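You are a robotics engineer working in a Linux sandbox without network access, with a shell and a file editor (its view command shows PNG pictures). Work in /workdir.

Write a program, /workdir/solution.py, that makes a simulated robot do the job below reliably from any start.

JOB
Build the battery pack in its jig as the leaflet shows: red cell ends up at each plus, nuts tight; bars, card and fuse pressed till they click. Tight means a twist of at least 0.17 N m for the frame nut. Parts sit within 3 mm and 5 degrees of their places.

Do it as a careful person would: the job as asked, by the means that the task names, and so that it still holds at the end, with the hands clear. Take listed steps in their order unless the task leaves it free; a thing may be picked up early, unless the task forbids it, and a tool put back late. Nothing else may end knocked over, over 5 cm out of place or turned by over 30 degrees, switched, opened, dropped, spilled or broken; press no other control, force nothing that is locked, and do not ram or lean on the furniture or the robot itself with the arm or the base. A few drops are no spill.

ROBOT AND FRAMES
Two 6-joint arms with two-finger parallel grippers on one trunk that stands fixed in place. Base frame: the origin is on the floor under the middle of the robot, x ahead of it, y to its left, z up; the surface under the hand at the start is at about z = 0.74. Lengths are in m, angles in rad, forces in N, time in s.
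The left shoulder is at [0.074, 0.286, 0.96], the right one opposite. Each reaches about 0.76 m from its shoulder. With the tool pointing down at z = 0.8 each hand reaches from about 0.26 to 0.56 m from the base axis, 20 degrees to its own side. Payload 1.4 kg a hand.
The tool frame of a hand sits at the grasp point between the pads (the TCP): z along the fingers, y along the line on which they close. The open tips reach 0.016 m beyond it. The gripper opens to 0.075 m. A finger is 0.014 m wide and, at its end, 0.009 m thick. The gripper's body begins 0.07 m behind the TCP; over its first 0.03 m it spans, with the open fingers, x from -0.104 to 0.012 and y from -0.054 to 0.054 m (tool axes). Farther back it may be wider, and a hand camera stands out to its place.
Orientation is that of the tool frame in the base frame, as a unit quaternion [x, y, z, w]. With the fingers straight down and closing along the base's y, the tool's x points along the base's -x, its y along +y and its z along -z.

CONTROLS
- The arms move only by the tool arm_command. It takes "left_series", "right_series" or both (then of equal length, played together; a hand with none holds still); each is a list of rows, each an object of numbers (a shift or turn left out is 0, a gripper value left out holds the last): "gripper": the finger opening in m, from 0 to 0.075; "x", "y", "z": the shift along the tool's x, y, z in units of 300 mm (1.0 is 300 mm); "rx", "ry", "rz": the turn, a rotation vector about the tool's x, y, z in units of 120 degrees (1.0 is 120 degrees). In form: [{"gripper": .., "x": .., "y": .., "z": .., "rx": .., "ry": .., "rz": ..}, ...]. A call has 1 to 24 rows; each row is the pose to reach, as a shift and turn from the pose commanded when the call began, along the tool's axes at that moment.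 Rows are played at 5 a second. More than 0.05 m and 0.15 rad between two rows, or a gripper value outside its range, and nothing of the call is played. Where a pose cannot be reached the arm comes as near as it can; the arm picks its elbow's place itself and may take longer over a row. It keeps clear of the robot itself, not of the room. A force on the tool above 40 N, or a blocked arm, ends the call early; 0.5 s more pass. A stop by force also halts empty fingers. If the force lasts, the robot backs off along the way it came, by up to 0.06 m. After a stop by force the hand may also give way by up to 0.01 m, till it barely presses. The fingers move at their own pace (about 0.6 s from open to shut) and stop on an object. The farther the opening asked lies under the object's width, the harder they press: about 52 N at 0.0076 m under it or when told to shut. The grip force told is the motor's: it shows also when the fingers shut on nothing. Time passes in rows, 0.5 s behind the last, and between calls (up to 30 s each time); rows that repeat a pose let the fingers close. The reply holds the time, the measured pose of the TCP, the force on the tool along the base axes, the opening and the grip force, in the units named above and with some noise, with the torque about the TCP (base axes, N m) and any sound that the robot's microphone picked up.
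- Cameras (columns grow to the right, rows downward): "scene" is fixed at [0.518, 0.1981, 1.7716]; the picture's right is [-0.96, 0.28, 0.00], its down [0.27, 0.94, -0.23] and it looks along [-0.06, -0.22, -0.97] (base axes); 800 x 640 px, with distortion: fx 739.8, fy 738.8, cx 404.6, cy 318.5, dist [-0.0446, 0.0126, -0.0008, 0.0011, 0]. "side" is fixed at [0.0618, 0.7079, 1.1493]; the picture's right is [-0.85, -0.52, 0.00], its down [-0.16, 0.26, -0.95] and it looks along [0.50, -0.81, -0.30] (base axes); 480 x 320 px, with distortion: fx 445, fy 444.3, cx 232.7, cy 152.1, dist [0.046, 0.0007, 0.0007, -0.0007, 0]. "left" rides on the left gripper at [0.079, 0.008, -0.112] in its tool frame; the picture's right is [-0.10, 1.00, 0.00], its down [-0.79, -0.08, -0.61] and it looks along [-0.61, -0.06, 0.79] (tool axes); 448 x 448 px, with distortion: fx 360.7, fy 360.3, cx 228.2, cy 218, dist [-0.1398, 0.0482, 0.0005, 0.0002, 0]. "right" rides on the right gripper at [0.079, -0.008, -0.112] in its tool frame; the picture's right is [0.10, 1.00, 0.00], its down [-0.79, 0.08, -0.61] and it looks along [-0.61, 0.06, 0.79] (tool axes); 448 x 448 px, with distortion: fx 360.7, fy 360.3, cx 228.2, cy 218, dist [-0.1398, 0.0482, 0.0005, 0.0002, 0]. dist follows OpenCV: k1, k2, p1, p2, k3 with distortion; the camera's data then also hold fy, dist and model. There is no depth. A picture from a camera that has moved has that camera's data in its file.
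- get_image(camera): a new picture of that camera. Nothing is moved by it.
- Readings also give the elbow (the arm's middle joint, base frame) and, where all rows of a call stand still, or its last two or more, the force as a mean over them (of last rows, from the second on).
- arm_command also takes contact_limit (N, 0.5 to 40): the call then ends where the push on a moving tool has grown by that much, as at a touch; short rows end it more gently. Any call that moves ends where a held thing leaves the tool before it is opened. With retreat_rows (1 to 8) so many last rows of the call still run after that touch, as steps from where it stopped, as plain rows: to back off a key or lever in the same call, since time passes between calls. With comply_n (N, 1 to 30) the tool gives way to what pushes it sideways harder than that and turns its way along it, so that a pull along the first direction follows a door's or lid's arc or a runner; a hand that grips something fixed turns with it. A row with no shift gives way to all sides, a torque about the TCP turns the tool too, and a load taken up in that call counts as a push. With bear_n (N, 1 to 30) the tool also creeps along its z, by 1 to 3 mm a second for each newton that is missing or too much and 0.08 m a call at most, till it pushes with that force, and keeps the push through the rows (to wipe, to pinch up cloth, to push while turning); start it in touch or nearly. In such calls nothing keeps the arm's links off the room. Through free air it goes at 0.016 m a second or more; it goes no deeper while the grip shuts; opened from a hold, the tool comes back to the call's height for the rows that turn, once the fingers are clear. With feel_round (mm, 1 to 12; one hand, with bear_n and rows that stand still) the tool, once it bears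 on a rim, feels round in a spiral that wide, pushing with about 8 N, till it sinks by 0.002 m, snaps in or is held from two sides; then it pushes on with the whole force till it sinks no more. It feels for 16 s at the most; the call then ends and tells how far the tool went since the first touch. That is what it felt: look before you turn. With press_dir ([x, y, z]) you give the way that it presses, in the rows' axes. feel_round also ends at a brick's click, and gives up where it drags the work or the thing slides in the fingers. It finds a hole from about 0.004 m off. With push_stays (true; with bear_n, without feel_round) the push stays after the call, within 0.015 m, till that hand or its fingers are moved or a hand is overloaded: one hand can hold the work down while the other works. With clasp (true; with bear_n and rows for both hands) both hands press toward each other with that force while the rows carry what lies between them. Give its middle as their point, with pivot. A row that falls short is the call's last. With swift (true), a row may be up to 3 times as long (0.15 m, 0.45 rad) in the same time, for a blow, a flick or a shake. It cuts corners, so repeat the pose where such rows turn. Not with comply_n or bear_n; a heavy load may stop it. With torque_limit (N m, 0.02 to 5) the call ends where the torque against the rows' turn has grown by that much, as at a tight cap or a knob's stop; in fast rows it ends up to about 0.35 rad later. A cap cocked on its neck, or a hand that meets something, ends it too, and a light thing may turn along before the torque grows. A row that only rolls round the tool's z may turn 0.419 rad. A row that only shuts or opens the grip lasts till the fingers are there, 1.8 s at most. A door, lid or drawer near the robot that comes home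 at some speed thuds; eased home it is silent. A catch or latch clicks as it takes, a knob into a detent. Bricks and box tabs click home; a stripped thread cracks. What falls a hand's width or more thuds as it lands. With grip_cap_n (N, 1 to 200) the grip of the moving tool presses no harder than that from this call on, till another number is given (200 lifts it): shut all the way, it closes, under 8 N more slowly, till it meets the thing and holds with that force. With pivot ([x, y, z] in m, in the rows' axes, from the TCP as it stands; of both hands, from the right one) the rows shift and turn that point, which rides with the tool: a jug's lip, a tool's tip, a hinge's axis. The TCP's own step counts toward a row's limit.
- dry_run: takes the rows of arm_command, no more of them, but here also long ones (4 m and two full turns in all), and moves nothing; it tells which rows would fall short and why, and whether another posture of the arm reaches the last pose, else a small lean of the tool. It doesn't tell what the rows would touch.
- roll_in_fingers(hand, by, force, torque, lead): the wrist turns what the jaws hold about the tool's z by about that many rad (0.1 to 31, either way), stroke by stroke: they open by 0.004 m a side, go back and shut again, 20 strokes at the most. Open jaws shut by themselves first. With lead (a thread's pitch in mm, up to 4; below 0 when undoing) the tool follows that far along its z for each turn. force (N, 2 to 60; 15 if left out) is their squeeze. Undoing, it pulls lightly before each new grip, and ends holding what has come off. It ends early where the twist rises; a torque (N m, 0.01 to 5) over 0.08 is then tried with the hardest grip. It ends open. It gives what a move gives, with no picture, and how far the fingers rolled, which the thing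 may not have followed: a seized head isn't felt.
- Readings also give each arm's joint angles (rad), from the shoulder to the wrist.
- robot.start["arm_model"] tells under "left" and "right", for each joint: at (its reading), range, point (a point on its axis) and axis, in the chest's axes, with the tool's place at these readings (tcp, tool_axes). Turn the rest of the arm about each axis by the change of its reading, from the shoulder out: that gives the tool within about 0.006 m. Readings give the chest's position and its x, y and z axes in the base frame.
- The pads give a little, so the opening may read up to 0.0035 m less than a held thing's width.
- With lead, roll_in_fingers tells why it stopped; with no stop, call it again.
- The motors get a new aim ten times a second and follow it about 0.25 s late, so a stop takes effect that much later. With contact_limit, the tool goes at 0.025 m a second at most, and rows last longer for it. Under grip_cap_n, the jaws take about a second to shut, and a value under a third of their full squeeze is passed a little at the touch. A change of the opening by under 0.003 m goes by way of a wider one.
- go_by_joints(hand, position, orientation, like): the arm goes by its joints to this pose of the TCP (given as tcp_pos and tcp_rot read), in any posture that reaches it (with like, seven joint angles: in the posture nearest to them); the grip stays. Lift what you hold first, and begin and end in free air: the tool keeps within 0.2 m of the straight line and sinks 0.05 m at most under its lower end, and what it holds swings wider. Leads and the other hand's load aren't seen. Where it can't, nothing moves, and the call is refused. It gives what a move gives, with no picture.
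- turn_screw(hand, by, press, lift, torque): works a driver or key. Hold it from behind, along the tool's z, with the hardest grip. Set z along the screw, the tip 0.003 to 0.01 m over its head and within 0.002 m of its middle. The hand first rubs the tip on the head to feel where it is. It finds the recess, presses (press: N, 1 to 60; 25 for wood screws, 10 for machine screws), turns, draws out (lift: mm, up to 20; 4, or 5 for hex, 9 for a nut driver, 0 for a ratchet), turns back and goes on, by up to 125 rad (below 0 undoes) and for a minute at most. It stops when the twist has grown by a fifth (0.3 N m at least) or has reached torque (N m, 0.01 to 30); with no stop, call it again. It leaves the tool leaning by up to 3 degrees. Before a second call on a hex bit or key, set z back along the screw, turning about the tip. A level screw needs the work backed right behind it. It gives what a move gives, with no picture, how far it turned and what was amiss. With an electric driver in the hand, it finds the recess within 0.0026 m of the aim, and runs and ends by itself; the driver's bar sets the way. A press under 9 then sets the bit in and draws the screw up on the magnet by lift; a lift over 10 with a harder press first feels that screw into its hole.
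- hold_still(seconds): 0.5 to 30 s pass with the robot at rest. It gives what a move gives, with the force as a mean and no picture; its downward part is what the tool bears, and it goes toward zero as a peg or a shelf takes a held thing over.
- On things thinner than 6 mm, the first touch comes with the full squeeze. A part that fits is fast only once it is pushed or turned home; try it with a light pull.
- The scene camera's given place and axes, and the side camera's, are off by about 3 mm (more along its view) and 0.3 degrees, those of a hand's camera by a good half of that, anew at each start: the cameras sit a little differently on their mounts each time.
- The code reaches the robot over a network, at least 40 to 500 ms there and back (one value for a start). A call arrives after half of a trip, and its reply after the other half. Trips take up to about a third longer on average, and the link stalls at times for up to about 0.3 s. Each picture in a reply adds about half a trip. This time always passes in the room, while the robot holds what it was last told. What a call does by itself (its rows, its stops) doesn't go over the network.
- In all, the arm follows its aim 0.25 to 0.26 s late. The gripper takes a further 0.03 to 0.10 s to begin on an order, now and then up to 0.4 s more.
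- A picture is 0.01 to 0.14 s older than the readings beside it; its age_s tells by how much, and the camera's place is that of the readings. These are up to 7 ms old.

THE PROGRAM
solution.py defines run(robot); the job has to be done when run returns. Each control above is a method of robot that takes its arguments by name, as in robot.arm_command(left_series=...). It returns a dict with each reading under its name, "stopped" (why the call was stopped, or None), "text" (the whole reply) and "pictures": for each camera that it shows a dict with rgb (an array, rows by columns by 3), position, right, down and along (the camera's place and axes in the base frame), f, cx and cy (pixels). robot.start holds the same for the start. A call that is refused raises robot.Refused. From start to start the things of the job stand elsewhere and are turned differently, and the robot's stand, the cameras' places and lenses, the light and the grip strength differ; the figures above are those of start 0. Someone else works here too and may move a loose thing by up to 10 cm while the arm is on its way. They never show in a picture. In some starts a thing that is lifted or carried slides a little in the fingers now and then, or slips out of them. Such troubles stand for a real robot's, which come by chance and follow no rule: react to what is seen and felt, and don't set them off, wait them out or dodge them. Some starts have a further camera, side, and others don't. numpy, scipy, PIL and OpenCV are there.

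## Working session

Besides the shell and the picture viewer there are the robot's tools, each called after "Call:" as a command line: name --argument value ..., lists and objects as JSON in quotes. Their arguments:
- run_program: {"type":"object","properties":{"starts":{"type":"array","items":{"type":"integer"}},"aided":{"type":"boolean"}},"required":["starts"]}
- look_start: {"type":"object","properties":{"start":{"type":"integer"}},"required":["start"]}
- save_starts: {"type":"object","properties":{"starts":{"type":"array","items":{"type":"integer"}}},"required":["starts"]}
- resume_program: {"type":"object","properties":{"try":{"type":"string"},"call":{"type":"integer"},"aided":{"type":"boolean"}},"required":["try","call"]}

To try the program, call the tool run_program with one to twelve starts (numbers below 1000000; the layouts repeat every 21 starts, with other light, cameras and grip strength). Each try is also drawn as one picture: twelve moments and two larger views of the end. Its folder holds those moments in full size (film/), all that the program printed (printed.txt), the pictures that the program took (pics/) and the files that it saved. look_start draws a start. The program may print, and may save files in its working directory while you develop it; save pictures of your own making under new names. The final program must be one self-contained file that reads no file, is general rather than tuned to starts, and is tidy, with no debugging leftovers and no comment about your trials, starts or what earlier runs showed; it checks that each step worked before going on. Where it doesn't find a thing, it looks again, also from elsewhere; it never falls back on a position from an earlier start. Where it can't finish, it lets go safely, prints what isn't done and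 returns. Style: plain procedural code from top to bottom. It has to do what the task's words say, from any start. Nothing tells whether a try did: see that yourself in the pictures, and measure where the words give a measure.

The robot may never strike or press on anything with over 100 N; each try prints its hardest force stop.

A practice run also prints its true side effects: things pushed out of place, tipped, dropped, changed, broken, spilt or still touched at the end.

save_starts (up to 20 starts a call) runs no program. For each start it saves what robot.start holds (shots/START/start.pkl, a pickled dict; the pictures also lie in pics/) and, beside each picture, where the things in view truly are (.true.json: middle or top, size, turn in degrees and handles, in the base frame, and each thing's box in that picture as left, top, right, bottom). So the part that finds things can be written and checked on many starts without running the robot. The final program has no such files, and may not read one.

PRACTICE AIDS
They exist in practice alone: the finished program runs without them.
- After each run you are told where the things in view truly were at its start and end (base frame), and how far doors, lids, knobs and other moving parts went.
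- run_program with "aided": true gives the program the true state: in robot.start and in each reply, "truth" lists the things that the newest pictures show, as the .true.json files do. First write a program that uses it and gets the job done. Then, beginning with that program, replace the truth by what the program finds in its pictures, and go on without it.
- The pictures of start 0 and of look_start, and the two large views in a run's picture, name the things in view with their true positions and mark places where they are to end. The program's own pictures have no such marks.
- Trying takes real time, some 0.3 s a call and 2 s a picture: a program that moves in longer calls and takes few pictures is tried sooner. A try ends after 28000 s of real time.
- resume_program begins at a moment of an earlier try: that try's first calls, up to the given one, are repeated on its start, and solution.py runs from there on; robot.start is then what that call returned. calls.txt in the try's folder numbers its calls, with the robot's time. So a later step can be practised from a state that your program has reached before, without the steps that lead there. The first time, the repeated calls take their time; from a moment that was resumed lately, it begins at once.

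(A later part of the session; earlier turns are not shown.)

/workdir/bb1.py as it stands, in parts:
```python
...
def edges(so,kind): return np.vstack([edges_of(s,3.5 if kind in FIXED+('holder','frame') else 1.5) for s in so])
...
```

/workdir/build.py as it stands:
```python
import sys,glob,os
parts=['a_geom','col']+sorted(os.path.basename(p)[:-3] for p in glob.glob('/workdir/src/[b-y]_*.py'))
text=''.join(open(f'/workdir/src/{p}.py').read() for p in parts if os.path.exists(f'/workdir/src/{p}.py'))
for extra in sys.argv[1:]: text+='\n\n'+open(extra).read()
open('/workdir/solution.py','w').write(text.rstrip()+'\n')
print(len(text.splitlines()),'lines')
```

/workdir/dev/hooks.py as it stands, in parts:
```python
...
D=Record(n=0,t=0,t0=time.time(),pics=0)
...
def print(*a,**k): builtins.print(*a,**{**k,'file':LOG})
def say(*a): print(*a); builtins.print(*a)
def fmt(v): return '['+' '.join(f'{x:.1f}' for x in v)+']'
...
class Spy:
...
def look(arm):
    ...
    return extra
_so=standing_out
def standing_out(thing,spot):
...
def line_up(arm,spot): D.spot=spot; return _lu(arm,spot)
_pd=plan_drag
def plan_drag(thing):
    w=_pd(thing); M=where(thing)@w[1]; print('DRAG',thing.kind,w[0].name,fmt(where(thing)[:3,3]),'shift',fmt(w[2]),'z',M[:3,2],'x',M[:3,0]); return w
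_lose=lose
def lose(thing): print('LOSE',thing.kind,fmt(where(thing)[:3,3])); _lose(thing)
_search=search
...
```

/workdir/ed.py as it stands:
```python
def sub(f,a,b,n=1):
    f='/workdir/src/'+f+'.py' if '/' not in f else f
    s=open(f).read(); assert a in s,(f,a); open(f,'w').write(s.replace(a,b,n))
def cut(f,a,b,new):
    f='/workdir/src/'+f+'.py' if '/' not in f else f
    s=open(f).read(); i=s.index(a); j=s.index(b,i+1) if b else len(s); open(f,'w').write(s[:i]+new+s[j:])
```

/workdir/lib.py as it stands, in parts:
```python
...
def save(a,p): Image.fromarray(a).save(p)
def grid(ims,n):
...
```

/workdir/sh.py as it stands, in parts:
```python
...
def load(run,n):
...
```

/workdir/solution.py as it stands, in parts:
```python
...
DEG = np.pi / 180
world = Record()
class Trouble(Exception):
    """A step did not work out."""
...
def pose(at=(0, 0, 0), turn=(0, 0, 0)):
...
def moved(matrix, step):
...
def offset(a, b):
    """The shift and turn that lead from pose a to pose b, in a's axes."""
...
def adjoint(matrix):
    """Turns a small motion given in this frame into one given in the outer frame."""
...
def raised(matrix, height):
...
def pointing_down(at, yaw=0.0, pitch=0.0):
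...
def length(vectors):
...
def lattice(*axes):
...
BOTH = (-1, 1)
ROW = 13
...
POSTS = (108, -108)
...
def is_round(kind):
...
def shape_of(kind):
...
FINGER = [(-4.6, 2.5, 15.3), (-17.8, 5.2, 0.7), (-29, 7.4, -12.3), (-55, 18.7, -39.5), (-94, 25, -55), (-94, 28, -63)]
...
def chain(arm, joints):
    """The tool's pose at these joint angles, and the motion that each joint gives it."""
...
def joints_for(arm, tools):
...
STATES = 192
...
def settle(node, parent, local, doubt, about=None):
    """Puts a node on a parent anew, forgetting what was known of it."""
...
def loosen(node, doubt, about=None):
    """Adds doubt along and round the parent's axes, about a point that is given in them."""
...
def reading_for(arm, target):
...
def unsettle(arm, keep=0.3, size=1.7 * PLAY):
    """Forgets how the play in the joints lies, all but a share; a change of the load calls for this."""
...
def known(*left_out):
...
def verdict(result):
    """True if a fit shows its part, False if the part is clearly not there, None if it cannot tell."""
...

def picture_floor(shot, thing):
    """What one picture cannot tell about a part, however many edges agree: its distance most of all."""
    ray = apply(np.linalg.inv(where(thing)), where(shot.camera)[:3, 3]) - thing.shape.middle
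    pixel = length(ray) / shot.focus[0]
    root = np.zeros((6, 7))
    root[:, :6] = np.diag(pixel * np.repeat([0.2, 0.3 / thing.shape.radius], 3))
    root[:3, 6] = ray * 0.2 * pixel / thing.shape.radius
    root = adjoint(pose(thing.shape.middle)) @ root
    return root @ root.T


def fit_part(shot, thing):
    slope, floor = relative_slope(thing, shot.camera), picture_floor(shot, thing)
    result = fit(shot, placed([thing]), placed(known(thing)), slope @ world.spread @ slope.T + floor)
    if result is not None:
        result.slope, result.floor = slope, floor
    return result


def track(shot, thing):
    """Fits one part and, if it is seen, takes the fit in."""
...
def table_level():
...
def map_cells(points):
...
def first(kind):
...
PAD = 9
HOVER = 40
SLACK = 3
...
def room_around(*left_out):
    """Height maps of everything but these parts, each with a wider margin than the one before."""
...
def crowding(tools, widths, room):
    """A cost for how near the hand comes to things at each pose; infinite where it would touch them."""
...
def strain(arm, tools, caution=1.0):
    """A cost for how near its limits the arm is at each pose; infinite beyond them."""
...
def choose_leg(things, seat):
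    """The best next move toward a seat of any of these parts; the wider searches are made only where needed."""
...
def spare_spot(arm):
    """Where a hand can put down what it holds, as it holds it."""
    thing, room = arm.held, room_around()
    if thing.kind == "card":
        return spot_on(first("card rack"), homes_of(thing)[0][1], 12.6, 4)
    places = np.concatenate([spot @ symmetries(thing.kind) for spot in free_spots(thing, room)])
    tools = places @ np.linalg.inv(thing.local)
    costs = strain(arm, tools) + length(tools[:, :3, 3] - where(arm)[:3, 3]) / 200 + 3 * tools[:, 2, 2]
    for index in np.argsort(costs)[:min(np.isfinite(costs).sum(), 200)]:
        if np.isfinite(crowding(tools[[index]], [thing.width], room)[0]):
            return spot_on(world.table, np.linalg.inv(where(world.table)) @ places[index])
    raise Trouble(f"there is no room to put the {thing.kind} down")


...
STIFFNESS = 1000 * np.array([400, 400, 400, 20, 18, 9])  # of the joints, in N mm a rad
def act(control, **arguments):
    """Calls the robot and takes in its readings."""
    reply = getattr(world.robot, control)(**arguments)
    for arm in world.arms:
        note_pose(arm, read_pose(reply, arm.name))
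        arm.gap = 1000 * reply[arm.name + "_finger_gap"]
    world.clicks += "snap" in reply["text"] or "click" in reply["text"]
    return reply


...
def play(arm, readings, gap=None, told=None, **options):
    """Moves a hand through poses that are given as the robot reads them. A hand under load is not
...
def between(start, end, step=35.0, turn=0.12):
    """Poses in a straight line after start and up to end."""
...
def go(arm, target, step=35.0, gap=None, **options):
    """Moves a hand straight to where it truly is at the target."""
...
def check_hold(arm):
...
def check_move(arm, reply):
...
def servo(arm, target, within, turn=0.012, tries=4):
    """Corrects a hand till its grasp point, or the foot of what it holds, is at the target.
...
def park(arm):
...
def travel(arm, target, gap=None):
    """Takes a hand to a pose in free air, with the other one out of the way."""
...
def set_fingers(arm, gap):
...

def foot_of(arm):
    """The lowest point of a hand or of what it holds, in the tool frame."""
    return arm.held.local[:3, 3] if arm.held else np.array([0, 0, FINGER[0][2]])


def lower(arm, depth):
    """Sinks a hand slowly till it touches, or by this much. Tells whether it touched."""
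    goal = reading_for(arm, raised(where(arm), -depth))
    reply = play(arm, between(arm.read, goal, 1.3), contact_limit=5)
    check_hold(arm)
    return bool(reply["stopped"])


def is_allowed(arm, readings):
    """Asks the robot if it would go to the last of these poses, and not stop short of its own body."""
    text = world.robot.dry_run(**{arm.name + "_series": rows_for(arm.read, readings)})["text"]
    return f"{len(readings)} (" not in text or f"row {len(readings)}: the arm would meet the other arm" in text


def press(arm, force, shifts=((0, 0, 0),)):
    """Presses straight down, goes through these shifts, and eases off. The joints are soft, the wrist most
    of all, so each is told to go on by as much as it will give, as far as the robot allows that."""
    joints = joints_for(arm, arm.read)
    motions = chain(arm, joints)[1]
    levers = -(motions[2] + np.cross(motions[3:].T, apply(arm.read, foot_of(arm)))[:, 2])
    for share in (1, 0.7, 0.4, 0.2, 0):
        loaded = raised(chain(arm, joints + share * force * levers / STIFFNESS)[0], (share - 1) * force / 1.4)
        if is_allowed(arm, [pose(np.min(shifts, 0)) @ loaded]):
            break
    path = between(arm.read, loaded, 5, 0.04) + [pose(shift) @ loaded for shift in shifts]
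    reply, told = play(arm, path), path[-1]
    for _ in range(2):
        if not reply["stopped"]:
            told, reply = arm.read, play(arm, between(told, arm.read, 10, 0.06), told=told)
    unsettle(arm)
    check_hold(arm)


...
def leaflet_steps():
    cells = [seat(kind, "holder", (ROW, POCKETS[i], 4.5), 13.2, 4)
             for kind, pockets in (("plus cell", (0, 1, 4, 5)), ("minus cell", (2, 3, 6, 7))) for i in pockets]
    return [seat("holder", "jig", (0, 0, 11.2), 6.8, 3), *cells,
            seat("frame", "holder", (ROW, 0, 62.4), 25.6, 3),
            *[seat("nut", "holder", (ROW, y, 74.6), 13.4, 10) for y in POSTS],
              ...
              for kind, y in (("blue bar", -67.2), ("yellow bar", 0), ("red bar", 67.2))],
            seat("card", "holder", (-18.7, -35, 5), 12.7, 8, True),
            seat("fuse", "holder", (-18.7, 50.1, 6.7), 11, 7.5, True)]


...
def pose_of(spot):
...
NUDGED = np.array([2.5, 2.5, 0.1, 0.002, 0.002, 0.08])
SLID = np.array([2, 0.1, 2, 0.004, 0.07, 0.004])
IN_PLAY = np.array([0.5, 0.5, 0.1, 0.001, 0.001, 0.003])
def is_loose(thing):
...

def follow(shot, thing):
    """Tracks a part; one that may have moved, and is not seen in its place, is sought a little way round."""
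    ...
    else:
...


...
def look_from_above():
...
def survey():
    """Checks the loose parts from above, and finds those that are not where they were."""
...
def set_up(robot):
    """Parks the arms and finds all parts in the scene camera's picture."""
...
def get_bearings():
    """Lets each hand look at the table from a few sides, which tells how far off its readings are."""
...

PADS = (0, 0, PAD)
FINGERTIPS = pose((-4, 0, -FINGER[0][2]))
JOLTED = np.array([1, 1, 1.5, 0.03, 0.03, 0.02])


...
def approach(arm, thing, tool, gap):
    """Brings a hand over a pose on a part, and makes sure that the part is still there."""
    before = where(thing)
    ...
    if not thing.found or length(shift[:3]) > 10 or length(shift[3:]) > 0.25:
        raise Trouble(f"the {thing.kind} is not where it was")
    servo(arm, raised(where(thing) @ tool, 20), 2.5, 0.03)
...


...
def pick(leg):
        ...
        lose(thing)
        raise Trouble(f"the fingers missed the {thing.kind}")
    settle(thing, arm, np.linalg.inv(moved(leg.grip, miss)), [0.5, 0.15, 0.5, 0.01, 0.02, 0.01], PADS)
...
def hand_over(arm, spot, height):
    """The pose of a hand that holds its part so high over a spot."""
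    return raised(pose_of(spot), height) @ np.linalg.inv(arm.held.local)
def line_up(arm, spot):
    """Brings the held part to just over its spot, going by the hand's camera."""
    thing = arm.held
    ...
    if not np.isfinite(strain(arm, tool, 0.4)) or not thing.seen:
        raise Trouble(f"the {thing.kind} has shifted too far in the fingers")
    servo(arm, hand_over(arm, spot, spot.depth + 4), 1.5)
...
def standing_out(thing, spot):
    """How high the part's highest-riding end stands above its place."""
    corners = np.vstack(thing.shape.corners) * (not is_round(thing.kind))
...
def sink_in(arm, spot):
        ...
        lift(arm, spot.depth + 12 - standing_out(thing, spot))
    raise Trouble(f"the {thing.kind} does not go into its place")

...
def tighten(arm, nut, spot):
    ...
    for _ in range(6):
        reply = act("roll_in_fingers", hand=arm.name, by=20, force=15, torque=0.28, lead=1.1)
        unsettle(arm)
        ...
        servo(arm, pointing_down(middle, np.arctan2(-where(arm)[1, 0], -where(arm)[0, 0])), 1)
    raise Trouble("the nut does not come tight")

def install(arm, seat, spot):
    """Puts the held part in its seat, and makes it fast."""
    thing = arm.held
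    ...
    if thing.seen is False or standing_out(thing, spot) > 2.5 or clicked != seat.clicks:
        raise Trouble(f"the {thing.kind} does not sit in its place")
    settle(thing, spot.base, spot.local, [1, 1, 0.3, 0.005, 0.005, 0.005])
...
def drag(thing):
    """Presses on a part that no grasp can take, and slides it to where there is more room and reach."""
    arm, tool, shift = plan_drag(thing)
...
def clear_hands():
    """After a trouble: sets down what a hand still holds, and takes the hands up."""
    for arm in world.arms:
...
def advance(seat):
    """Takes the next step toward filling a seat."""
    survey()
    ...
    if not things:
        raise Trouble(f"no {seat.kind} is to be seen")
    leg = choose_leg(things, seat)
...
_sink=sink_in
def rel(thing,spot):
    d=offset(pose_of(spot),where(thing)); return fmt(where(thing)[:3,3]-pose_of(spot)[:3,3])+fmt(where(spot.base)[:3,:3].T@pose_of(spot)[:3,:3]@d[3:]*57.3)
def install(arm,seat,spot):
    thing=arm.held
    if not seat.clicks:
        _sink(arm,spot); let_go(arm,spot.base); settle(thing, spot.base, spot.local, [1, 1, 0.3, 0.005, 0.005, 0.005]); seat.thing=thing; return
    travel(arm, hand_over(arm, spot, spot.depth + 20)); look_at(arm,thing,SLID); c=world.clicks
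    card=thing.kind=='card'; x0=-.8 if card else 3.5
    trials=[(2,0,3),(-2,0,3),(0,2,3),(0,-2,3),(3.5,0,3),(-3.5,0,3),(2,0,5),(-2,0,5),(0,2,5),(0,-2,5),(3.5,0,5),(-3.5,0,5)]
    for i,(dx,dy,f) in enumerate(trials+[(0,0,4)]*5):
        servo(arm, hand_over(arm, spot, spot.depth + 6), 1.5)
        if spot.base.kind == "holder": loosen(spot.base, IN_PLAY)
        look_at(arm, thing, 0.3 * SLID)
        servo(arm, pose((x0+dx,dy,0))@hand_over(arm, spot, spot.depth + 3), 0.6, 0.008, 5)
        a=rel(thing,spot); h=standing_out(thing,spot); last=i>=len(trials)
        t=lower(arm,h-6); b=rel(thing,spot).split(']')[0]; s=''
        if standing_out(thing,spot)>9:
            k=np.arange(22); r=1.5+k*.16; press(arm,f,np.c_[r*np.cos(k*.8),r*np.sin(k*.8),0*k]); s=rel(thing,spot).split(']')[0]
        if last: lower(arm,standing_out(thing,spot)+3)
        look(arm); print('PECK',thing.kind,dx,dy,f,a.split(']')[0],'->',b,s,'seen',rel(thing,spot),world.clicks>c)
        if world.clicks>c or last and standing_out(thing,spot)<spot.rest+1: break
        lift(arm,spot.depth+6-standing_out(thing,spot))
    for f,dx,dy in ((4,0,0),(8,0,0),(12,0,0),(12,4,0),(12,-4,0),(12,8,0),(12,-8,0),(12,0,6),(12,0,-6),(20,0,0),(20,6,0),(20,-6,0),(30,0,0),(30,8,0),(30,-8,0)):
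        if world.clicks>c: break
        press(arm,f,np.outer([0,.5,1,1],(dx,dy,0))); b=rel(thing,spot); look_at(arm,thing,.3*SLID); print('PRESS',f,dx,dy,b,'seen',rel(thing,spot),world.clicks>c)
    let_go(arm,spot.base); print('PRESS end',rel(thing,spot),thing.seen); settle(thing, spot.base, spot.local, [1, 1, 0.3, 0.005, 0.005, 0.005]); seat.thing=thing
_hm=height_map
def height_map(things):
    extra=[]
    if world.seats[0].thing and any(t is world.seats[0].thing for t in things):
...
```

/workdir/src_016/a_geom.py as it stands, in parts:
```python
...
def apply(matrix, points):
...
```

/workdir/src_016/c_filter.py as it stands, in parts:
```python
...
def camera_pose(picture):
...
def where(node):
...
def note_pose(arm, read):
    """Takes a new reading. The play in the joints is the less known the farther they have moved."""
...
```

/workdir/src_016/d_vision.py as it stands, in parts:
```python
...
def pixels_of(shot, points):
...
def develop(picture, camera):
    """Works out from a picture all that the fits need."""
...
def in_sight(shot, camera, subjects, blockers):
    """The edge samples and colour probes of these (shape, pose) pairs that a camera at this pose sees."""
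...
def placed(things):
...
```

```bash
cd /workdir; export OMP_NUM_THREADS=1; cat > t7.py <<'E'
from sh import *
ims=[]
for run,n in (('016_start21',151),('016_start30',390),('018_start21',303),('018_start26',193),('019_start23',303),('019_start26',300)):
    pic,cam=load(run,n); arm=cam.parent; note_pose(arm,camera_pose(pic)@np.linalg.inv(arm.mount)); shot=develop(pic,cam); t=arm.held
    c=pixels_of(shot,apply(where(t),t.shape.middle)); x0,y0=(c-65).astype(int); s=5
    im=cv2.resize(np.uint8(255*(np.float32(pic['rgb'])/255)**.7),None,fx=s,fy=s,interpolation=cv2.INTER_CUBIC)
    pl=placed([t]); sg=in_sight(shot,where(cam),pl,pl)
    for q in pixels_of(shot,sg.edges[:,:3]): cv2.circle(im,tuple(np.round(((q+.5)*s-.5)*16).astype(int)),24,(255,0,255),-1,cv2.LINE_AA,4)
    ims.append(im[y0*s:(y0+130)*s,x0*s:(x0+130)*s].copy())
save(grid(ims,3),'v/a.png')
E
python t7.py
```

```text
(no output)
```

View /workdir/v/a.png

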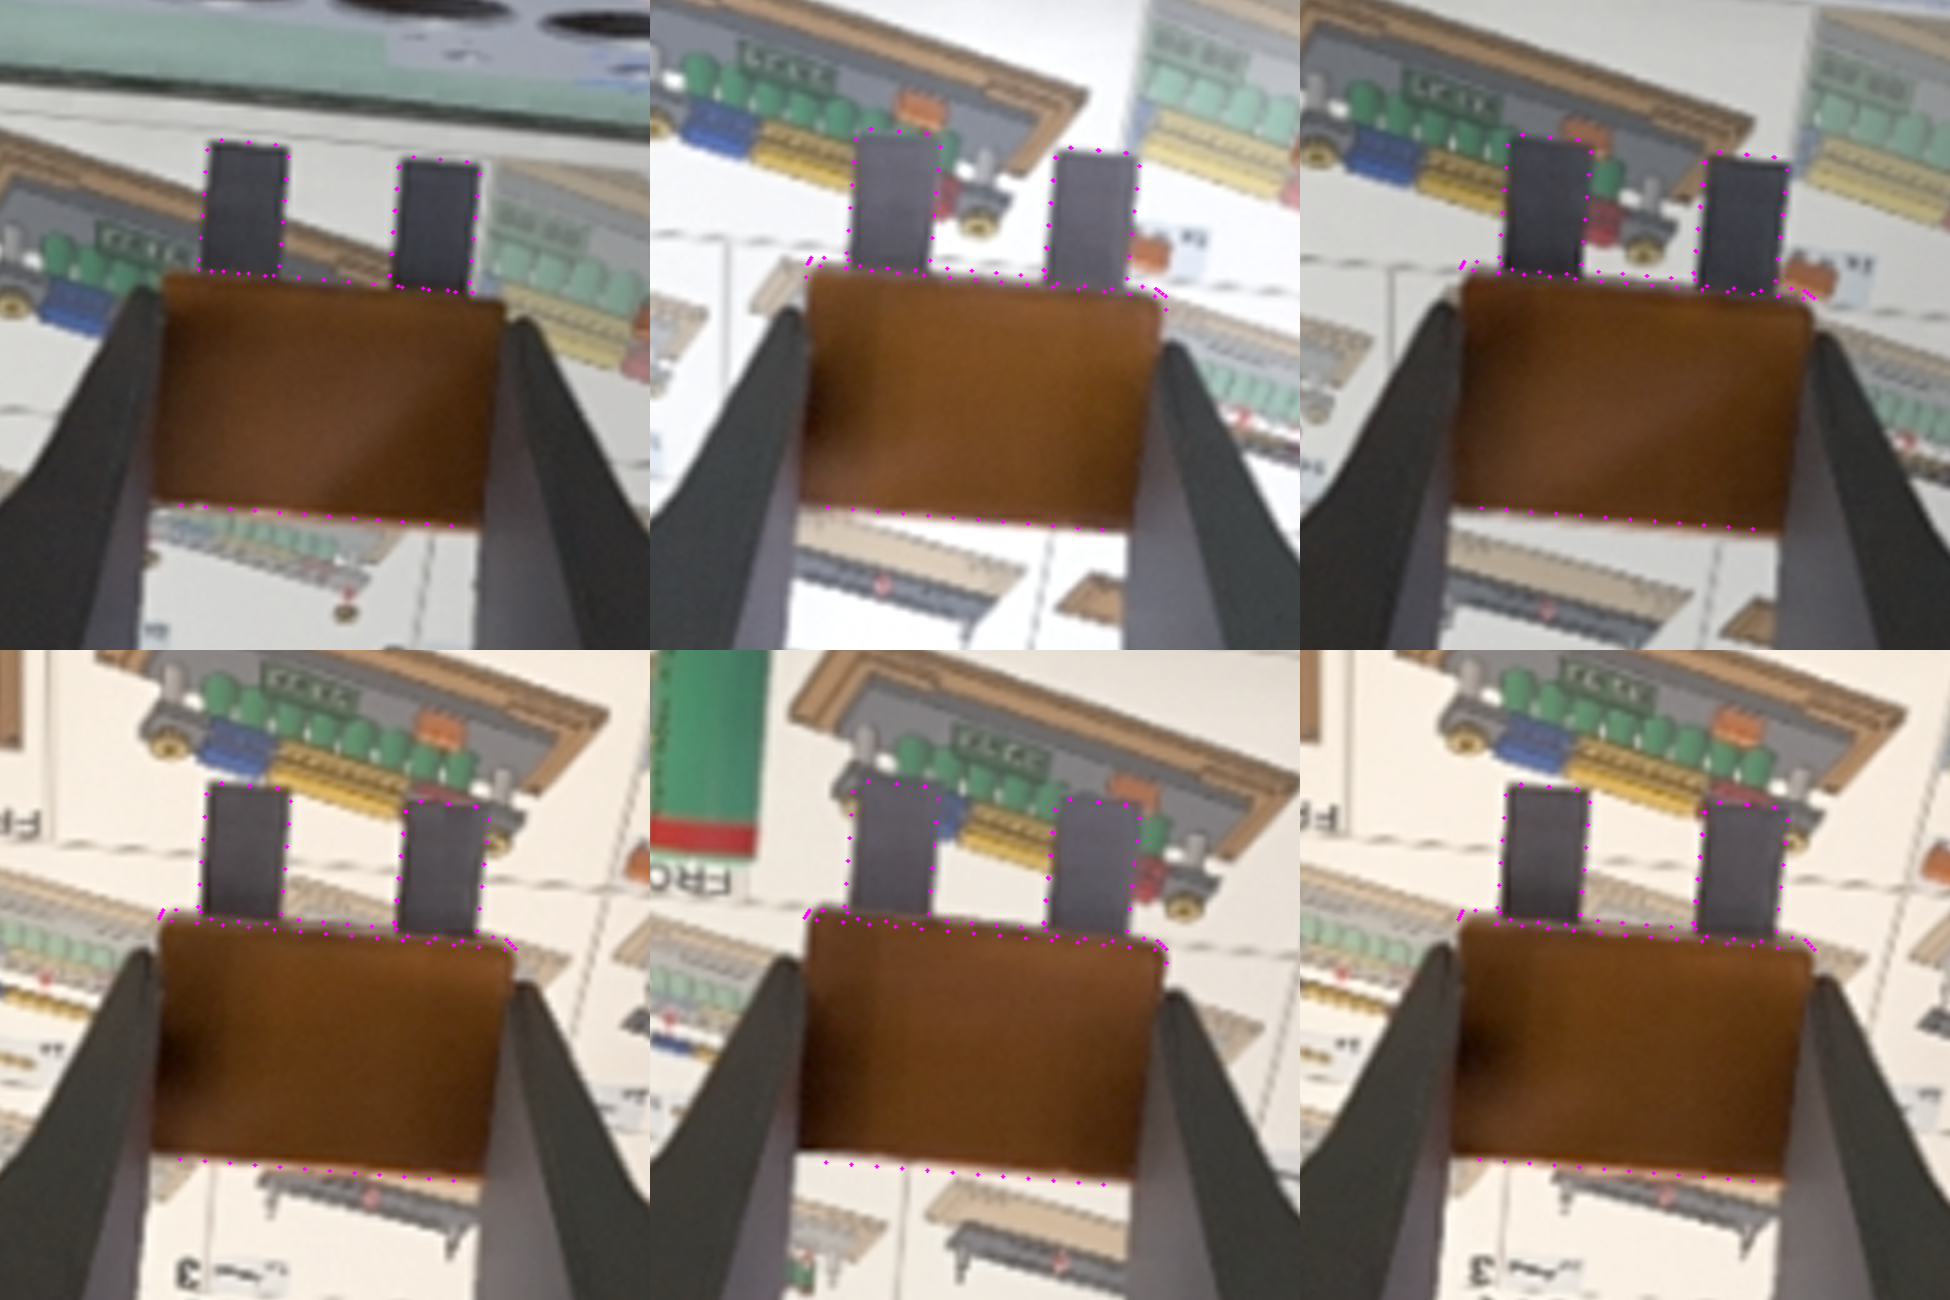

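```bash
cd /workdir; cp -r src src_019; cat > e6.py <<'E'
from ed import *
# ---- vision floor
cut('e_find','def picture_floor','def fit_part','''def picture_floor(shot, thing):
    """What one picture cannot tell about a part, however many edges agree: its distance most of all,
    and its tilt where it is flat and seen face on."""
    ray = apply(np.linalg.inv(where(thing)), where(shot.camera)[:3, 3]) - thing.shape.middle
    pixel, along = length(ray) / shot.focus[0], ray / length(ray)
    root = np.zeros((6, 10))
    root[:, :6] = np.diag(pixel * np.repeat([0.2, 0.3 / thing.shape.radius], 3))
    root[:3, 6] = ray * 0.3 * pixel / thing.shape.radius
    root[3:, 7:] = (np.eye(3) - np.outer(along, along)) * 1.5 * pixel / np.ptp(np.vstack(thing.shape.corners) @ along)
    root = adjoint(pose(thing.shape.middle)) @ root
    return root @ root.T


''')
cut('i_look','def follow','def lose','''def slide_doubt(shot, thing):
    """The least doubt about a held part that lets it fit a picture about as well as a wider one does."""
    before, qualities = world.spread.copy(), []
    for doubt in SLIDES:
        loosen(thing, doubt, PADS)
        result = fit_part(shot, thing)
        qualities.append(result.quality if verdict(result) else 0)
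        world.spread = before.copy()
    return SLIDES[np.argmax(np.array(qualities) > max(qualities) - 0.1)]


def follow(shot, thing):
    """Tracks a part; one that may have moved, and is not seen in its place, is sought a little way round."""
    if thing.parent.kind == "arm":
        loosen(thing, slide_doubt(shot, thing), PADS)
    thing.seen, before = track(shot, thing), world.spread.copy()
    if thing.seen is False and is_loose(thing):
        loosen(thing, 2 * NUDGED)
        thing.seen = bool(track(shot, thing))
        world.spread = world.spread if thing.seen else before


''')
sub('i_look','SLID = np.array([2, 0.1, 2, 0.004, 0.07, 0.004])','SLIDES = np.outer([0.05, 0.7, 3], [2, 0.1, 2, 0.004, 0.07, 0.004])')
# ---- moving
sub('g_move','''        arm.gap = 1000 * reply[arm.name + "_finger_gap"]
''','''        arm.gap = 1000 * reply[arm.name + "_finger_gap"]
        arm.force, arm.moment = np.array(reply[arm.name + "_wrist_force"]), 1000 * np.array(reply[arm.name + "_moment"])
''')
cut('g_move','def foot_of','def lower','')
cut('g_move','def lower','def is_allowed','''def lower(arm, depth):
    """Sinks a hand slowly till it touches, or by this much."""
    goal = reading_for(arm, raised(where(arm), -depth))
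    play(arm, between(arm.read, goal, 1.3), contact_limit=5)
    check_hold(arm)


''')
cut('g_move','def press(',None,'''def ease_off(arm):
    """Takes back the push that a hand keeps up. The load on its soft joints tells where it is told to be."""
    for _ in range(3):
        if length(arm.force) > 4:
            joints = joints_for(arm, arm.read)
            torques = np.r_[arm.force, arm.moment + np.cross(arm.read[:3, 3], arm.force)] @ chain(arm, joints)[1]
            told = chain(arm, joints - torques / STIFFNESS)[0]
            play(arm, between(told, arm.read, 10, 0.06) + [arm.read], told=told)


def bear_down(arm, force, shifts=np.zeros((10, 3)), **options):
    """Presses straight down with this force while the hand goes through these shifts, and eases off."""
    down = [-float(part) for part in where(arm)[2, :3]]
    play(arm, [pose(shift) @ arm.read for shift in shifts], bear_n=force, press_dir=down, **options)
    ease_off(arm)
    unsettle(arm)
    check_hold(arm)
''')
# ---- planning
sub('f_plan','PAD = 9\n','PAD = 9\nPADS = (0, 0, PAD)\nFINGERTIPS = pose((-3, 0, -FINGER[0][2]))\n')
cut('f_plan','def plan_drag',None,'''def ways_onto(thing, room):
    """Poses of a shut hand with its tips on top of a part, and their costs for each arm."""
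    body = apply(where(thing), thing.shape.corners[0])
    top = np.r_[body[body[:, 2] > body[:, 2].max() - 3].mean(0)[:2], body[:, 2].max()]
    angles = lattice(np.arange(-180, 180, 10), np.arange(-20, 65, 10))
    tools = np.array([pointing_down(top, *pair) for pair in angles * DEG]) @ FINGERTIPS
    near = crowding(tools, np.zeros(len(tools)), room) + (angles[:, 1] / 15) ** 2
    return tools, np.array([near + np.maximum(strain(arm, tools), strain(arm, raised(tools, HOVER))) for arm in world.arms])


def plan_press(thing):
    """The arm that presses on a part, and its pose on it."""
    tools, costs = ways_onto(thing, room_around(thing))
    arm, way = np.unravel_index(costs.argmin(), costs.shape)
    if np.isinf(costs[arm, way]):
        raise Trouble(f"the {thing.kind} cannot be pressed")
    return world.arms[arm], np.linalg.inv(where(thing)) @ tools[way]


def plan_drag(thing):
    """The arm, its pose on a part, and the shift that slides the part into the open and toward the robot."""
    room, place = room_around(thing), where(thing)
    sole = apply(place, thing.shape.edges[::4, :3])
    tools, costs = ways_onto(thing, room)
    usable, ways = np.isfinite(costs).any(0), []
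    tools, costs = tools[usable], costs[:, usable]
    for distance, angle in lattice((40, 70, 100), np.arange(0, 360, 15) * DEG):
        shift = distance * np.array([np.cos(angle), np.sin(angle), 0])
        path = room[0][map_cells(sole + np.arange(8, distance + 9, 4)[:, None, None] * shift / distance)]
        if np.abs(path).max() < 3 and len(tools):
            ends = pose(shift) @ tools
            cramped = sum((room[-1][map_cells(sole + shift + aside)] > 20).mean() for aside in 15 * lattice(BOTH, BOTH, [0]))
            at_end = crowding(ends, np.zeros(len(tools)), room) + 2 * cramped + max(sole[:, 0].mean() + shift[0] - 450, 0) / 10
            for arm, at_start in zip(world.arms, costs):
                total = at_start + at_end + strain(arm, ends)
                ways.append((total.min(), arm, np.linalg.inv(place) @ tools[total.argmin()], shift))
    cost, *way = min(ways, key=lambda way: way[0], default=[np.inf])
    if np.isinf(cost) or thing.kind.endswith("cell") and place[2, 2] > 0.5:
        raise Trouble(f"the {thing.kind} cannot be reached")
    return way
''')
sub('h_seats','12.7, 8, True','12.7, 9, True'); sub('h_seats','11, 7.5, True','11, 9, True')
sub('f_plan','12.6, 4)','12.6, 5)')
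E
python e6.py; cat > src/j_skills.py <<'E'

# ---------------------------------------------------------------- handling a part

JOLTED = np.array([1, 1, 1.5, 0.03, 0.03, 0.02])
THIN = ("card", "fuse")
# Where to aim, try by try, across and along the holder. A hand slides ahead as it touches, so they lie a little short.
AIMS = np.array([(0, 0), (-1.3, 0), (1.3, 0), (0, 1.2), (0, -1.2), (-2.6, 0), (2.6, 0), (-1.3, 1.2), (1.3, -1.2),
                 (-1.3, -1.2), (1.3, 1.2), (-4, 0), (4, 0), (0, 0)]) - (0.7, 0)
ROCKING = np.outer([0] * 8 + [3, 6, 6, 3, 0, -3, -6, -6, -3, 0, 0], (1, 0, 0))


def look_at(arm, thing, doubt):
    loosen(thing, doubt)
    look(arm)


def approach(arm, thing, tool, gap):
    """Brings a hand over a pose on a part, and makes sure that the part is still there."""
    before = where(thing)
    travel(arm, raised(before @ tool, HOVER), gap)
    look_at(arm, thing, NUDGED * (1 if thing.parent is world.table else 0.2))
    if thing.found and thing.seen is False:
        lose(thing)
    shift = offset(before, where(thing))
    if not thing.found or length(shift[:3]) > 10 or length(shift[3:]) > 0.25:
        raise Trouble(f"the {thing.kind} is not where it was")
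    servo(arm, raised(where(thing) @ tool, 20), 2.5, 0.03)
    look(arm)


def lift(arm, height=HOVER):
    check_move(arm, go(arm, raised(where(arm), height), 15))


def pick(leg):
    arm, thing, wider = leg.arm, leg.thing, np.array([8, 4, 0])
    costs = crowding(np.array([where(thing) @ leg.grip] * 3), leg.width + wider, room_around(thing))
    gap = leg.width + 2 * SLACK + wider[np.minimum(costs, 9).argmin()]
    approach(arm, thing, leg.grip, gap)
    servo(arm, where(thing) @ leg.grip, 0.8)
    miss = offset(where(thing) @ leg.grip, where(arm)) * (1, 0, 1, 0, 1, 0)
    set_fingers(arm, 0)
    if abs(arm.gap + 1.5 - leg.width) > 3.5:
        set_fingers(arm, gap)
        lose(thing)
        raise Trouble(f"the fingers missed the {thing.kind}")
    lean = 0.012 if thing.parent is world.table else 0.025
    settle(thing, arm, np.linalg.inv(moved(leg.grip, miss)), [0.5, 0.15, 0.5, 0.01, lean, 0.01], PADS)
    arm.held, thing.width, thing.not_at = thing, leg.width, []
    lift(arm)


def hand_over(arm, spot, height, aim=(0, 0)):
    """The pose of a hand that holds its part so high over a spot."""
    return pose((*where(spot.base)[:2, :2] @ aim, height)) @ pose_of(spot) @ np.linalg.inv(arm.held.local)


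def line_up(arm, spot, aim):
    """Brings the held part to just over its spot, going by the hand's camera."""
    thing = arm.held
    if spot.base.kind == "holder":
        loosen(spot.base, IN_PLAY)
    look(arm)
    if not np.isfinite(strain(arm, hand_over(arm, spot, 0), 0.4)) or not thing.seen:
        raise Trouble(f"the {thing.kind} has shifted too far in the fingers")
    servo(arm, hand_over(arm, spot, spot.depth + 5, aim), 1.5)
    look(arm)
    servo(arm, hand_over(arm, spot, spot.depth + 2.5, aim), 0.6, 0.008, 5)


def standing_out(thing, spot):
    """How high the part's highest-riding end stands above its place."""
    corners = np.vstack(thing.shape.corners) * (not is_round(thing.kind))
    return (apply(where(thing), corners) - apply(pose_of(spot), corners))[:, 2].max()


def is_in(thing, spot, height):
    return standing_out(thing, spot) < height and length(where(thing)[:2, 3] - pose_of(spot)[:2, 3]) < 4.5


def sink_in(arm, spot):
    """Lowers the held part into a spot, and aims anew where it stays on the rim. Stout parts feel for the way in."""
    thing = arm.held
    travel(arm, hand_over(arm, spot, spot.depth + 20))
    for aim in AIMS if thing.kind in THIN else AIMS[:5] + (0.7, 0):
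        line_up(arm, spot, aim)
        lower(arm, spot.depth + 3)
        if standing_out(thing, spot) > 1.5:
            lower(arm, standing_out(thing, spot))
        if standing_out(thing, spot) > spot.rest and thing.kind not in THIN:
            bear_down(arm, 8, feel_round=4)
        look(arm)
        if is_in(thing, spot, spot.rest):
            return
        lift(arm, spot.depth + 8 - standing_out(thing, spot))
    raise Trouble(f"the {thing.kind} does not go into its place")


def leave_on(arm, base):
    thing, arm.held = arm.held, None
    settle(thing, base, np.linalg.inv(where(base)) @ where(thing), JOLTED)


def let_go(arm, base):
    width = arm.held.width
    ease_off(arm)
    leave_on(arm, base)
    set_fingers(arm, width + 2 * SLACK)
    unsettle(arm)
    lift(arm, 25)
    look(arm)


def put_down(arm, spot):
    if spot.depth:
        sink_in(arm, spot)
    else:
        travel(arm, hand_over(arm, spot, 20))
        look(arm)
        servo(arm, hand_over(arm, spot, 5), 2.5)
        lower(arm, 6)
    let_go(arm, spot.base)


def tighten(arm, nut, spot):
    """Screws down a nut that sits on its post, till it has twice withstood the twist."""
    height, stops = where(arm)[2, 3] - where(nut)[2, 3], 0
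    for _ in range(8):
        reply = act("roll_in_fingers", hand=arm.name, by=16, force=15, torque=0.28, lead=1.1)
        unsettle(arm)
        look_at(arm, nut, [0.5, 0.5, 2, 0.01, 0.01, 0])
        stops += "twist" in (reply["stopped"] or "") and is_in(nut, spot, 2)
        if stops == 2:
            return
        if nut.seen is False or not is_in(nut, spot, spot.rest):
            break
        middle = np.r_[where(nut)[:2, 3], where(nut)[2, 3] + height]
        servo(arm, pointing_down(middle, np.arctan2(-where(arm)[1, 0], -where(arm)[0, 0])), 1)
    raise Trouble("the nut does not come tight")


def thumb(thing):
    """Presses on a part with the shut fingers, and rocks it across the holder."""
    arm, tool = plan_press(thing)
    approach(arm, thing, tool, 0)
    servo(arm, raised(where(thing) @ tool, 3), 0.7)
    lower(arm, 8)
    bear_down(arm, 25, ROCKING @ where(thing)[:3, :3].T)
    lift(arm, 25)
    look_at(arm, thing, JOLTED)


def install(arm, seat, spot):
    """Puts the held part in its seat, and makes it fast."""
    thing, clicks = arm.held, world.clicks
    sink_in(arm, spot)
    if seat.clicks and world.clicks == clicks:
        bear_down(arm, 20, feel_round=3)
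    if thing.kind == "nut":
        leave_on(arm, spot.base)
        tighten(arm, thing, spot)
        lift(arm)
    else:
        let_go(arm, spot.base)
    for _ in range(3):
        if seat.clicks and world.clicks == clicks and thing.seen is not False and is_in(thing, spot, spot.rest):
            thumb(thing)
    if thing.seen is False or not is_in(thing, spot, 2.5) or seat.clicks and world.clicks == clicks:
        raise Trouble(f"the {thing.kind} does not sit in its place")
    settle(thing, spot.base, spot.local, [1, 1, 0.3, 0.005, 0.005, 0.005])
    seat.thing = thing


def drag(thing):
    """Presses on a part that no grasp can take, and slides it to where there is more room and reach."""
    arm, tool, shift = plan_drag(thing)
    approach(arm, thing, tool, 0)
    servo(arm, raised(where(thing) @ tool, 3), 1.5)
    lower(arm, 8)
    start = where(arm)
    bear_down(arm, 5, np.linspace(0, 1, 20)[:, None] * (reading_for(arm, pose(shift) @ start) - arm.read)[:3, 3])
    went = (where(arm) - start)[:3, 3] * (1, 1, 0)
    settle(thing, world.table, np.linalg.inv(where(world.table)) @ pose(went) @ where(thing), 2 * NUDGED)
    lift(arm, 25)
    look(arm)


def clear_hands():
    """After a trouble: sets down what a hand still holds, and takes the hands up."""
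    for arm in world.arms:
        for _ in range(2):
            if arm.held and arm.gap > arm.held.width - 5:
                try:
                    lift(arm, 25)
                    put_down(arm, spare_spot(arm))
                except (Trouble, world.robot.Refused) as trouble:
                    print(trouble)
        if arm.held:
            thing = arm.held
            if arm.gap > thing.width - 5:
                go(arm, raised(where(arm), table_level() - where(arm)[2, 3]), 3, contact_limit=5)
            leave_on(arm, world.table)
            lose(thing)
            set_fingers(arm, thing.width + 2 * SLACK)
        if where(arm)[2, 3] < table_level() + 130:
            go(arm, raised(where(arm), HOVER), 15)


def advance(seat):
    """Takes the next step toward filling a seat."""
    survey()
    things = [thing for thing in known() if thing.kind == seat.kind and is_loose(thing)]
    if not things:
        raise Trouble(f"no {seat.kind} is to be seen")
    leg = choose_leg(things, seat)
    if leg is None:
        drag(things[0])
        return
    pick(leg)
    if leg.spot.base is world.table:
        put_down(leg.arm, leg.spot)
    else:
        install(leg.arm, seat, leg.spot)


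def fill_seat(seat):
    for _ in range(10):
        try:
            advance(seat)
        except (Trouble, world.robot.Refused) as trouble:
            print(trouble)
            clear_hands()
        if seat.thing:
            return True
    return False
E
python - <<'E'
from ed import *
cut('dev/hooks.py','_so=standing_out','_pd=plan_drag','''def rel(thing,spot):
    d=offset(pose_of(spot),where(thing)); R=where(spot.base)[:3,:3].T
    return fmt(R@(where(thing)[:3,3]-pose_of(spot)[:3,3]))+fmt(R@pose_of(spot)[:3,:3]@d[3:]*57.3)
_in=is_in
def is_in(thing,spot,h):
    v=_in(thing,spot,h); print(f'      in? {v} {thing.kind} out {standing_out(thing,spot):.1f}',rel(thing,spot)); return v
def traced(name):
    f=globals()[name]
    def g(arm,*a,**o):
        t=arm.held if getattr(D,'held',None) is arm.held else None
        b=t and rel(t,D.spot); f(arm,*a,**o)
        if t: print('      '+name,t.kind,b.split(']')[0]+'] ->',rel(t,D.spot))
    globals()[name]=g
traced('lower'); traced('bear_down')
_lu=line_up
def line_up(arm,spot,aim): D.spot=spot; D.held=arm.held; print('    AIM',fmt(aim)); return _lu(arm,spot,aim)
_pd0=put_down
def put_down(arm,spot): D.spot=spot; D.held=arm.held; print('PUT',arm.held.kind,fmt(pose_of(spot)[:3,3])); return _pd0(arm,spot)
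_pp=plan_press
def plan_press(thing):
    w=_pp(thing); M=where(thing)@w[1]; print('THUMB',thing.kind,w[0].name,'z',M[:3,2],'x',M[:3,0]); return w
_sd=slide_doubt
def slide_doubt(shot,thing):
    d=_sd(shot,thing)
    if d[0]>.5: print('      SLID',thing.kind,d[0])
    return d
_ch=clear_hands
def clear_hands(): print('CLEAR HANDS'); _ch()
''')
E
cat > dev/short.py <<'E'
_hm=height_map
def height_map(things):
    extra=[]
    if world.seats[0].thing and any(t is world.seats[0].thing for t in things):
        for s in world.seats[9:15]:
            if not s.thing: extra.append(Record(kind='x',shape=shape_of(s.kind),parent=world.seats[0].thing,local=s.local,slot=slice(STATES-6,STATES)))
    return _hm(list(things)+extra)
def probe():
    holder=first('holder'); room=room_around(holder); best=[]
    for y in POSTS:
        for yaw in range(-180,180,15):
            P=pointing_down(apply(where(holder),(ROW,y,88)),yaw*DEG,-20*DEG)
            tools=np.array([P@pose((-px,0,-pz)) for px,pz in ((-10,14),(-50,-30),(-95,-58))])
            for arm in world.arms:
                best.append(((crowding(tools,np.zeros(3),room)+strain(arm,tools)+strain(arm,raised(tools,40))).max(),y,P,arm))
    c,y,P,arm=min(best,key=lambda b:b[0]); print('PROBE',c,y,arm.name)
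    if np.isinf(c): return
    for i,px in enumerate((1,-12,-22,-32,-42,-52,-62,-72,-82,-92)):
        pz=min(16,16+(px+10)/1.55)
        P=pose(apply(where(holder),(ROW,y,88))-P[:3,3])@P; T=P@pose((-px,0,-pz))
        if i==0: travel(arm,raised(T,30),0)
        servo(arm,raised(T,12),2); look(arm); servo(arm,raised(T,7),1)
        goal=reading_for(arm,raised(where(arm),-30)); r=play(arm,between(arm.read,goal,1.3),contact_limit=4)
        a=apply(np.linalg.inv(where(arm))@where(holder),(ROW,y,88)); loosen(holder,IN_PLAY); look(arm)
        say('PROBE',px,bool(r['stopped']),fmt(a),fmt(apply(np.linalg.inv(where(arm))@where(holder),(ROW,y,88))))
        lift(arm,22)
_bd2=bear_down
def bear_down(arm,force,*a,**o):
    if arm.held and arm.held.kind=='card' and D.thumb: return
    _bd2(arm,force,*a,**o)
def run(robot):
    robot=Spy(robot); k=int(os.getcwd().split('start')[-1]); D.thumb=k%2
    try:
        set_up(robot); get_bearings()
        fill_seat(world.seats[0])
        if k in (42,47): probe()
        for seat in world.seats[-2:]:
            for _ in range(5):
                try:
                    if not seat.thing: advance(seat)
                except Trouble as e: print('TROUBLE',e); clear_hands()
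            say('SEAT',seat.kind,bool(seat.thing))
        [park(a) for a in world.arms]; look_from_above()
    except Exception: traceback.print_exc(file=__import__('sys').stdout)
E
python build.py dev/hooks.py dev/short.py; python -m pyflakes solution.py 2>/dev/null | head; export OMP_NUM_THREADS=1; cat > t8.py <<'E'
from sh import *
for run,n in (('016_start21',151),('016_start30',390),('018_start21',303),('018_start26',193),('019_start23',303),('019_start26',300)):
    pic,cam=load(run,n); arm=cam.parent; t=arm.held
    settle(t,arm,t.local,[.5,.15,.5,.01,.012,.01],PADS); l=t.local
    note_pose(arm,camera_pose(pic)@np.linalg.inv(arm.mount)); shot=develop(pic,cam); t0=time.time(); d=slide_doubt(shot,t); dt=time.time()-t0
    follow(shot,t); a=offset(l,t.local); [follow(shot,t) for _ in range(5)]
    print(run,d[0],f'{dt:.2f}s',t.seen,a*[1,1,1,57,57,57],offset(l,t.local)*[1,1,1,57,57,57],t.result.support)
E
python t8.py
```

```text
1996 lines
016_start21 0.1 0.07s True [0.03 0.08 0.11 0.17 0.   0.04] [0.09 0.11 0.12 0.26 0.12 0.1 ] 0.9701827861143727
016_start30 0.1 0.06s True [-0.01 -0.01  0.24 -0.06 -0.15  0.05] [ 0.12 -0.02  0.26 -0.15 -0.61  0.3 ] 0.8115278829846102
018_start21 0.1 0.06s True [-0.26  0.15  0.32  0.36 -0.07  0.05] [-0.64  0.18  0.26  0.55 -0.43  0.05] 0.8512409009152079
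018_start26 0.1 0.09s True [ 0.14  0.01 -0.13 -0.07 -0.22  0.06] [ 0.59  0.02 -0.13 -0.14 -1.36  0.18] 0.8754296973959216
019_start23 0.1 0.06s True [-0.01  0.2  -0.47  0.42 -0.03  0.1 ] [ 0.05  0.27 -0.49  0.59 -0.52  0.2 ] 0.829646928212651
019_start26 0.1 0.06s True [ 0.11  0.03 -0.06 -0.01 -0.11  0.05] [ 0.42  0.04 -0.04 -0.07 -0.57  0.1 ] 0.8287200115714911
```

Call:
run_program --starts '[42,47,44,45,49,52]'

```text
start 42: the program ran to its end; ended at 411 s after 226 calls; force stops 0; side effects: none; picture: runs/020_start42/film.png
truly, at the start (base frame, m): 
truly, at the end (base frame, m): 
PROBE 1 True [-1.5 -0.2 17.3] [-0.7 0.4 17.9]
PROBE -12 True [-10.6 0.3 6.7] [-11.3 1.1 5.9]
PROBE -22 True [-21.7 0.5 5.2] [-20.5 1.2 5.8]
PROBE -32 True [-33.8 0.2 6.0] [-33.1 0.9 6.2]
PROBE -42 True [-38.8 1.0 -11.3] [-39.3 2.1 -11.6]
PROBE -52 True [-50.9 0.5 -12.1] [-51.5 1.2 -12.9]
PROBE -62 True [-57.2 -0.7 -32.9] [-56.5 0.5 -32.6]
PROBE -72 True [-69.3 0.1 -32.5] [-69.5 1.0 -32.5]
PROBE -82 True [-81.4 -0.1 -33.8] [-80.8 0.6 -33.2]
PROBE -92 True [-88.1 0.0 -46.2] [-87.6 0.7 -46.2]
SEAT card True
SEAT fuse True

start 47: the program ran to its end; ended at 521 s after 272 calls; force stops 0; side effects: none; picture: runs/020_start47/film.png
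truly, at the start (base frame, m): 
truly, at the end (base frame, m): 
PROBE 1 True [-0.4 1.7 18.3] [-1.1 1.8 18.1]
PROBE -12 True [-8.9 0.2 5.2] [-10.7 0.5 5.2]
PROBE -22 True [-21.1 1.4 4.8] [-22.4 2.1 5.1]
PROBE -32 True [-30.8 -0.6 -12.0] [-33.7 -0.5 -12.0]
PROBE -42 True [-39.6 -0.0 -12.0] [-41.2 0.3 -11.9]
PROBE -52 True [-49.5 -0.2 -25.1] [-52.0 0.1 -25.4]
PROBE -62 True [-56.9 1.7 -32.2] [-58.7 1.8 -31.9]
PROBE -72 True [-69.9 -0.3 -32.2] [-71.6 -0.1 -32.0]
PROBE -82 True [-77.2 -0.4 -45.7] [-79.8 -0.2 -46.1]
PROBE -92 True [-88.6 0.1 -46.8] [-90.4 0.3 -46.1]
SEAT card True
SEAT fuse True

start 44: the program ran to its end; ended at 288 s after 150 calls; force stops 0; side effects: none; picture: runs/020_start44/film.png
truly, at the start (base frame, m): 
truly, at the end (base frame, m): 
SEAT card True
SEAT fuse True

start 45: the program ran to its end; ended at 333 s after 171 calls; force stops 0; side effects: none; picture: runs/020_start45/film.png
truly, at the start (base frame, m): 
truly, at the end (base frame, m): 
SEAT card True
SEAT fuse False

start 49: the program ran to its end; ended at 391 s after 235 calls; force stops 1, the hardest at 45 N; side effects: none; picture: runs/020_start49/film.png
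truly, at the start (base frame, m): 
truly, at the end (base frame, m): 
SEAT card True
SEAT fuse False

start 52: the program ran to its end; ended at 218 s after 124 calls; force stops 0; side effects: none; picture: runs/020_start52/film.png
truly, at the start (base frame, m): 
truly, at the end (base frame, m): 
SEAT card True
SEAT fuse True
```

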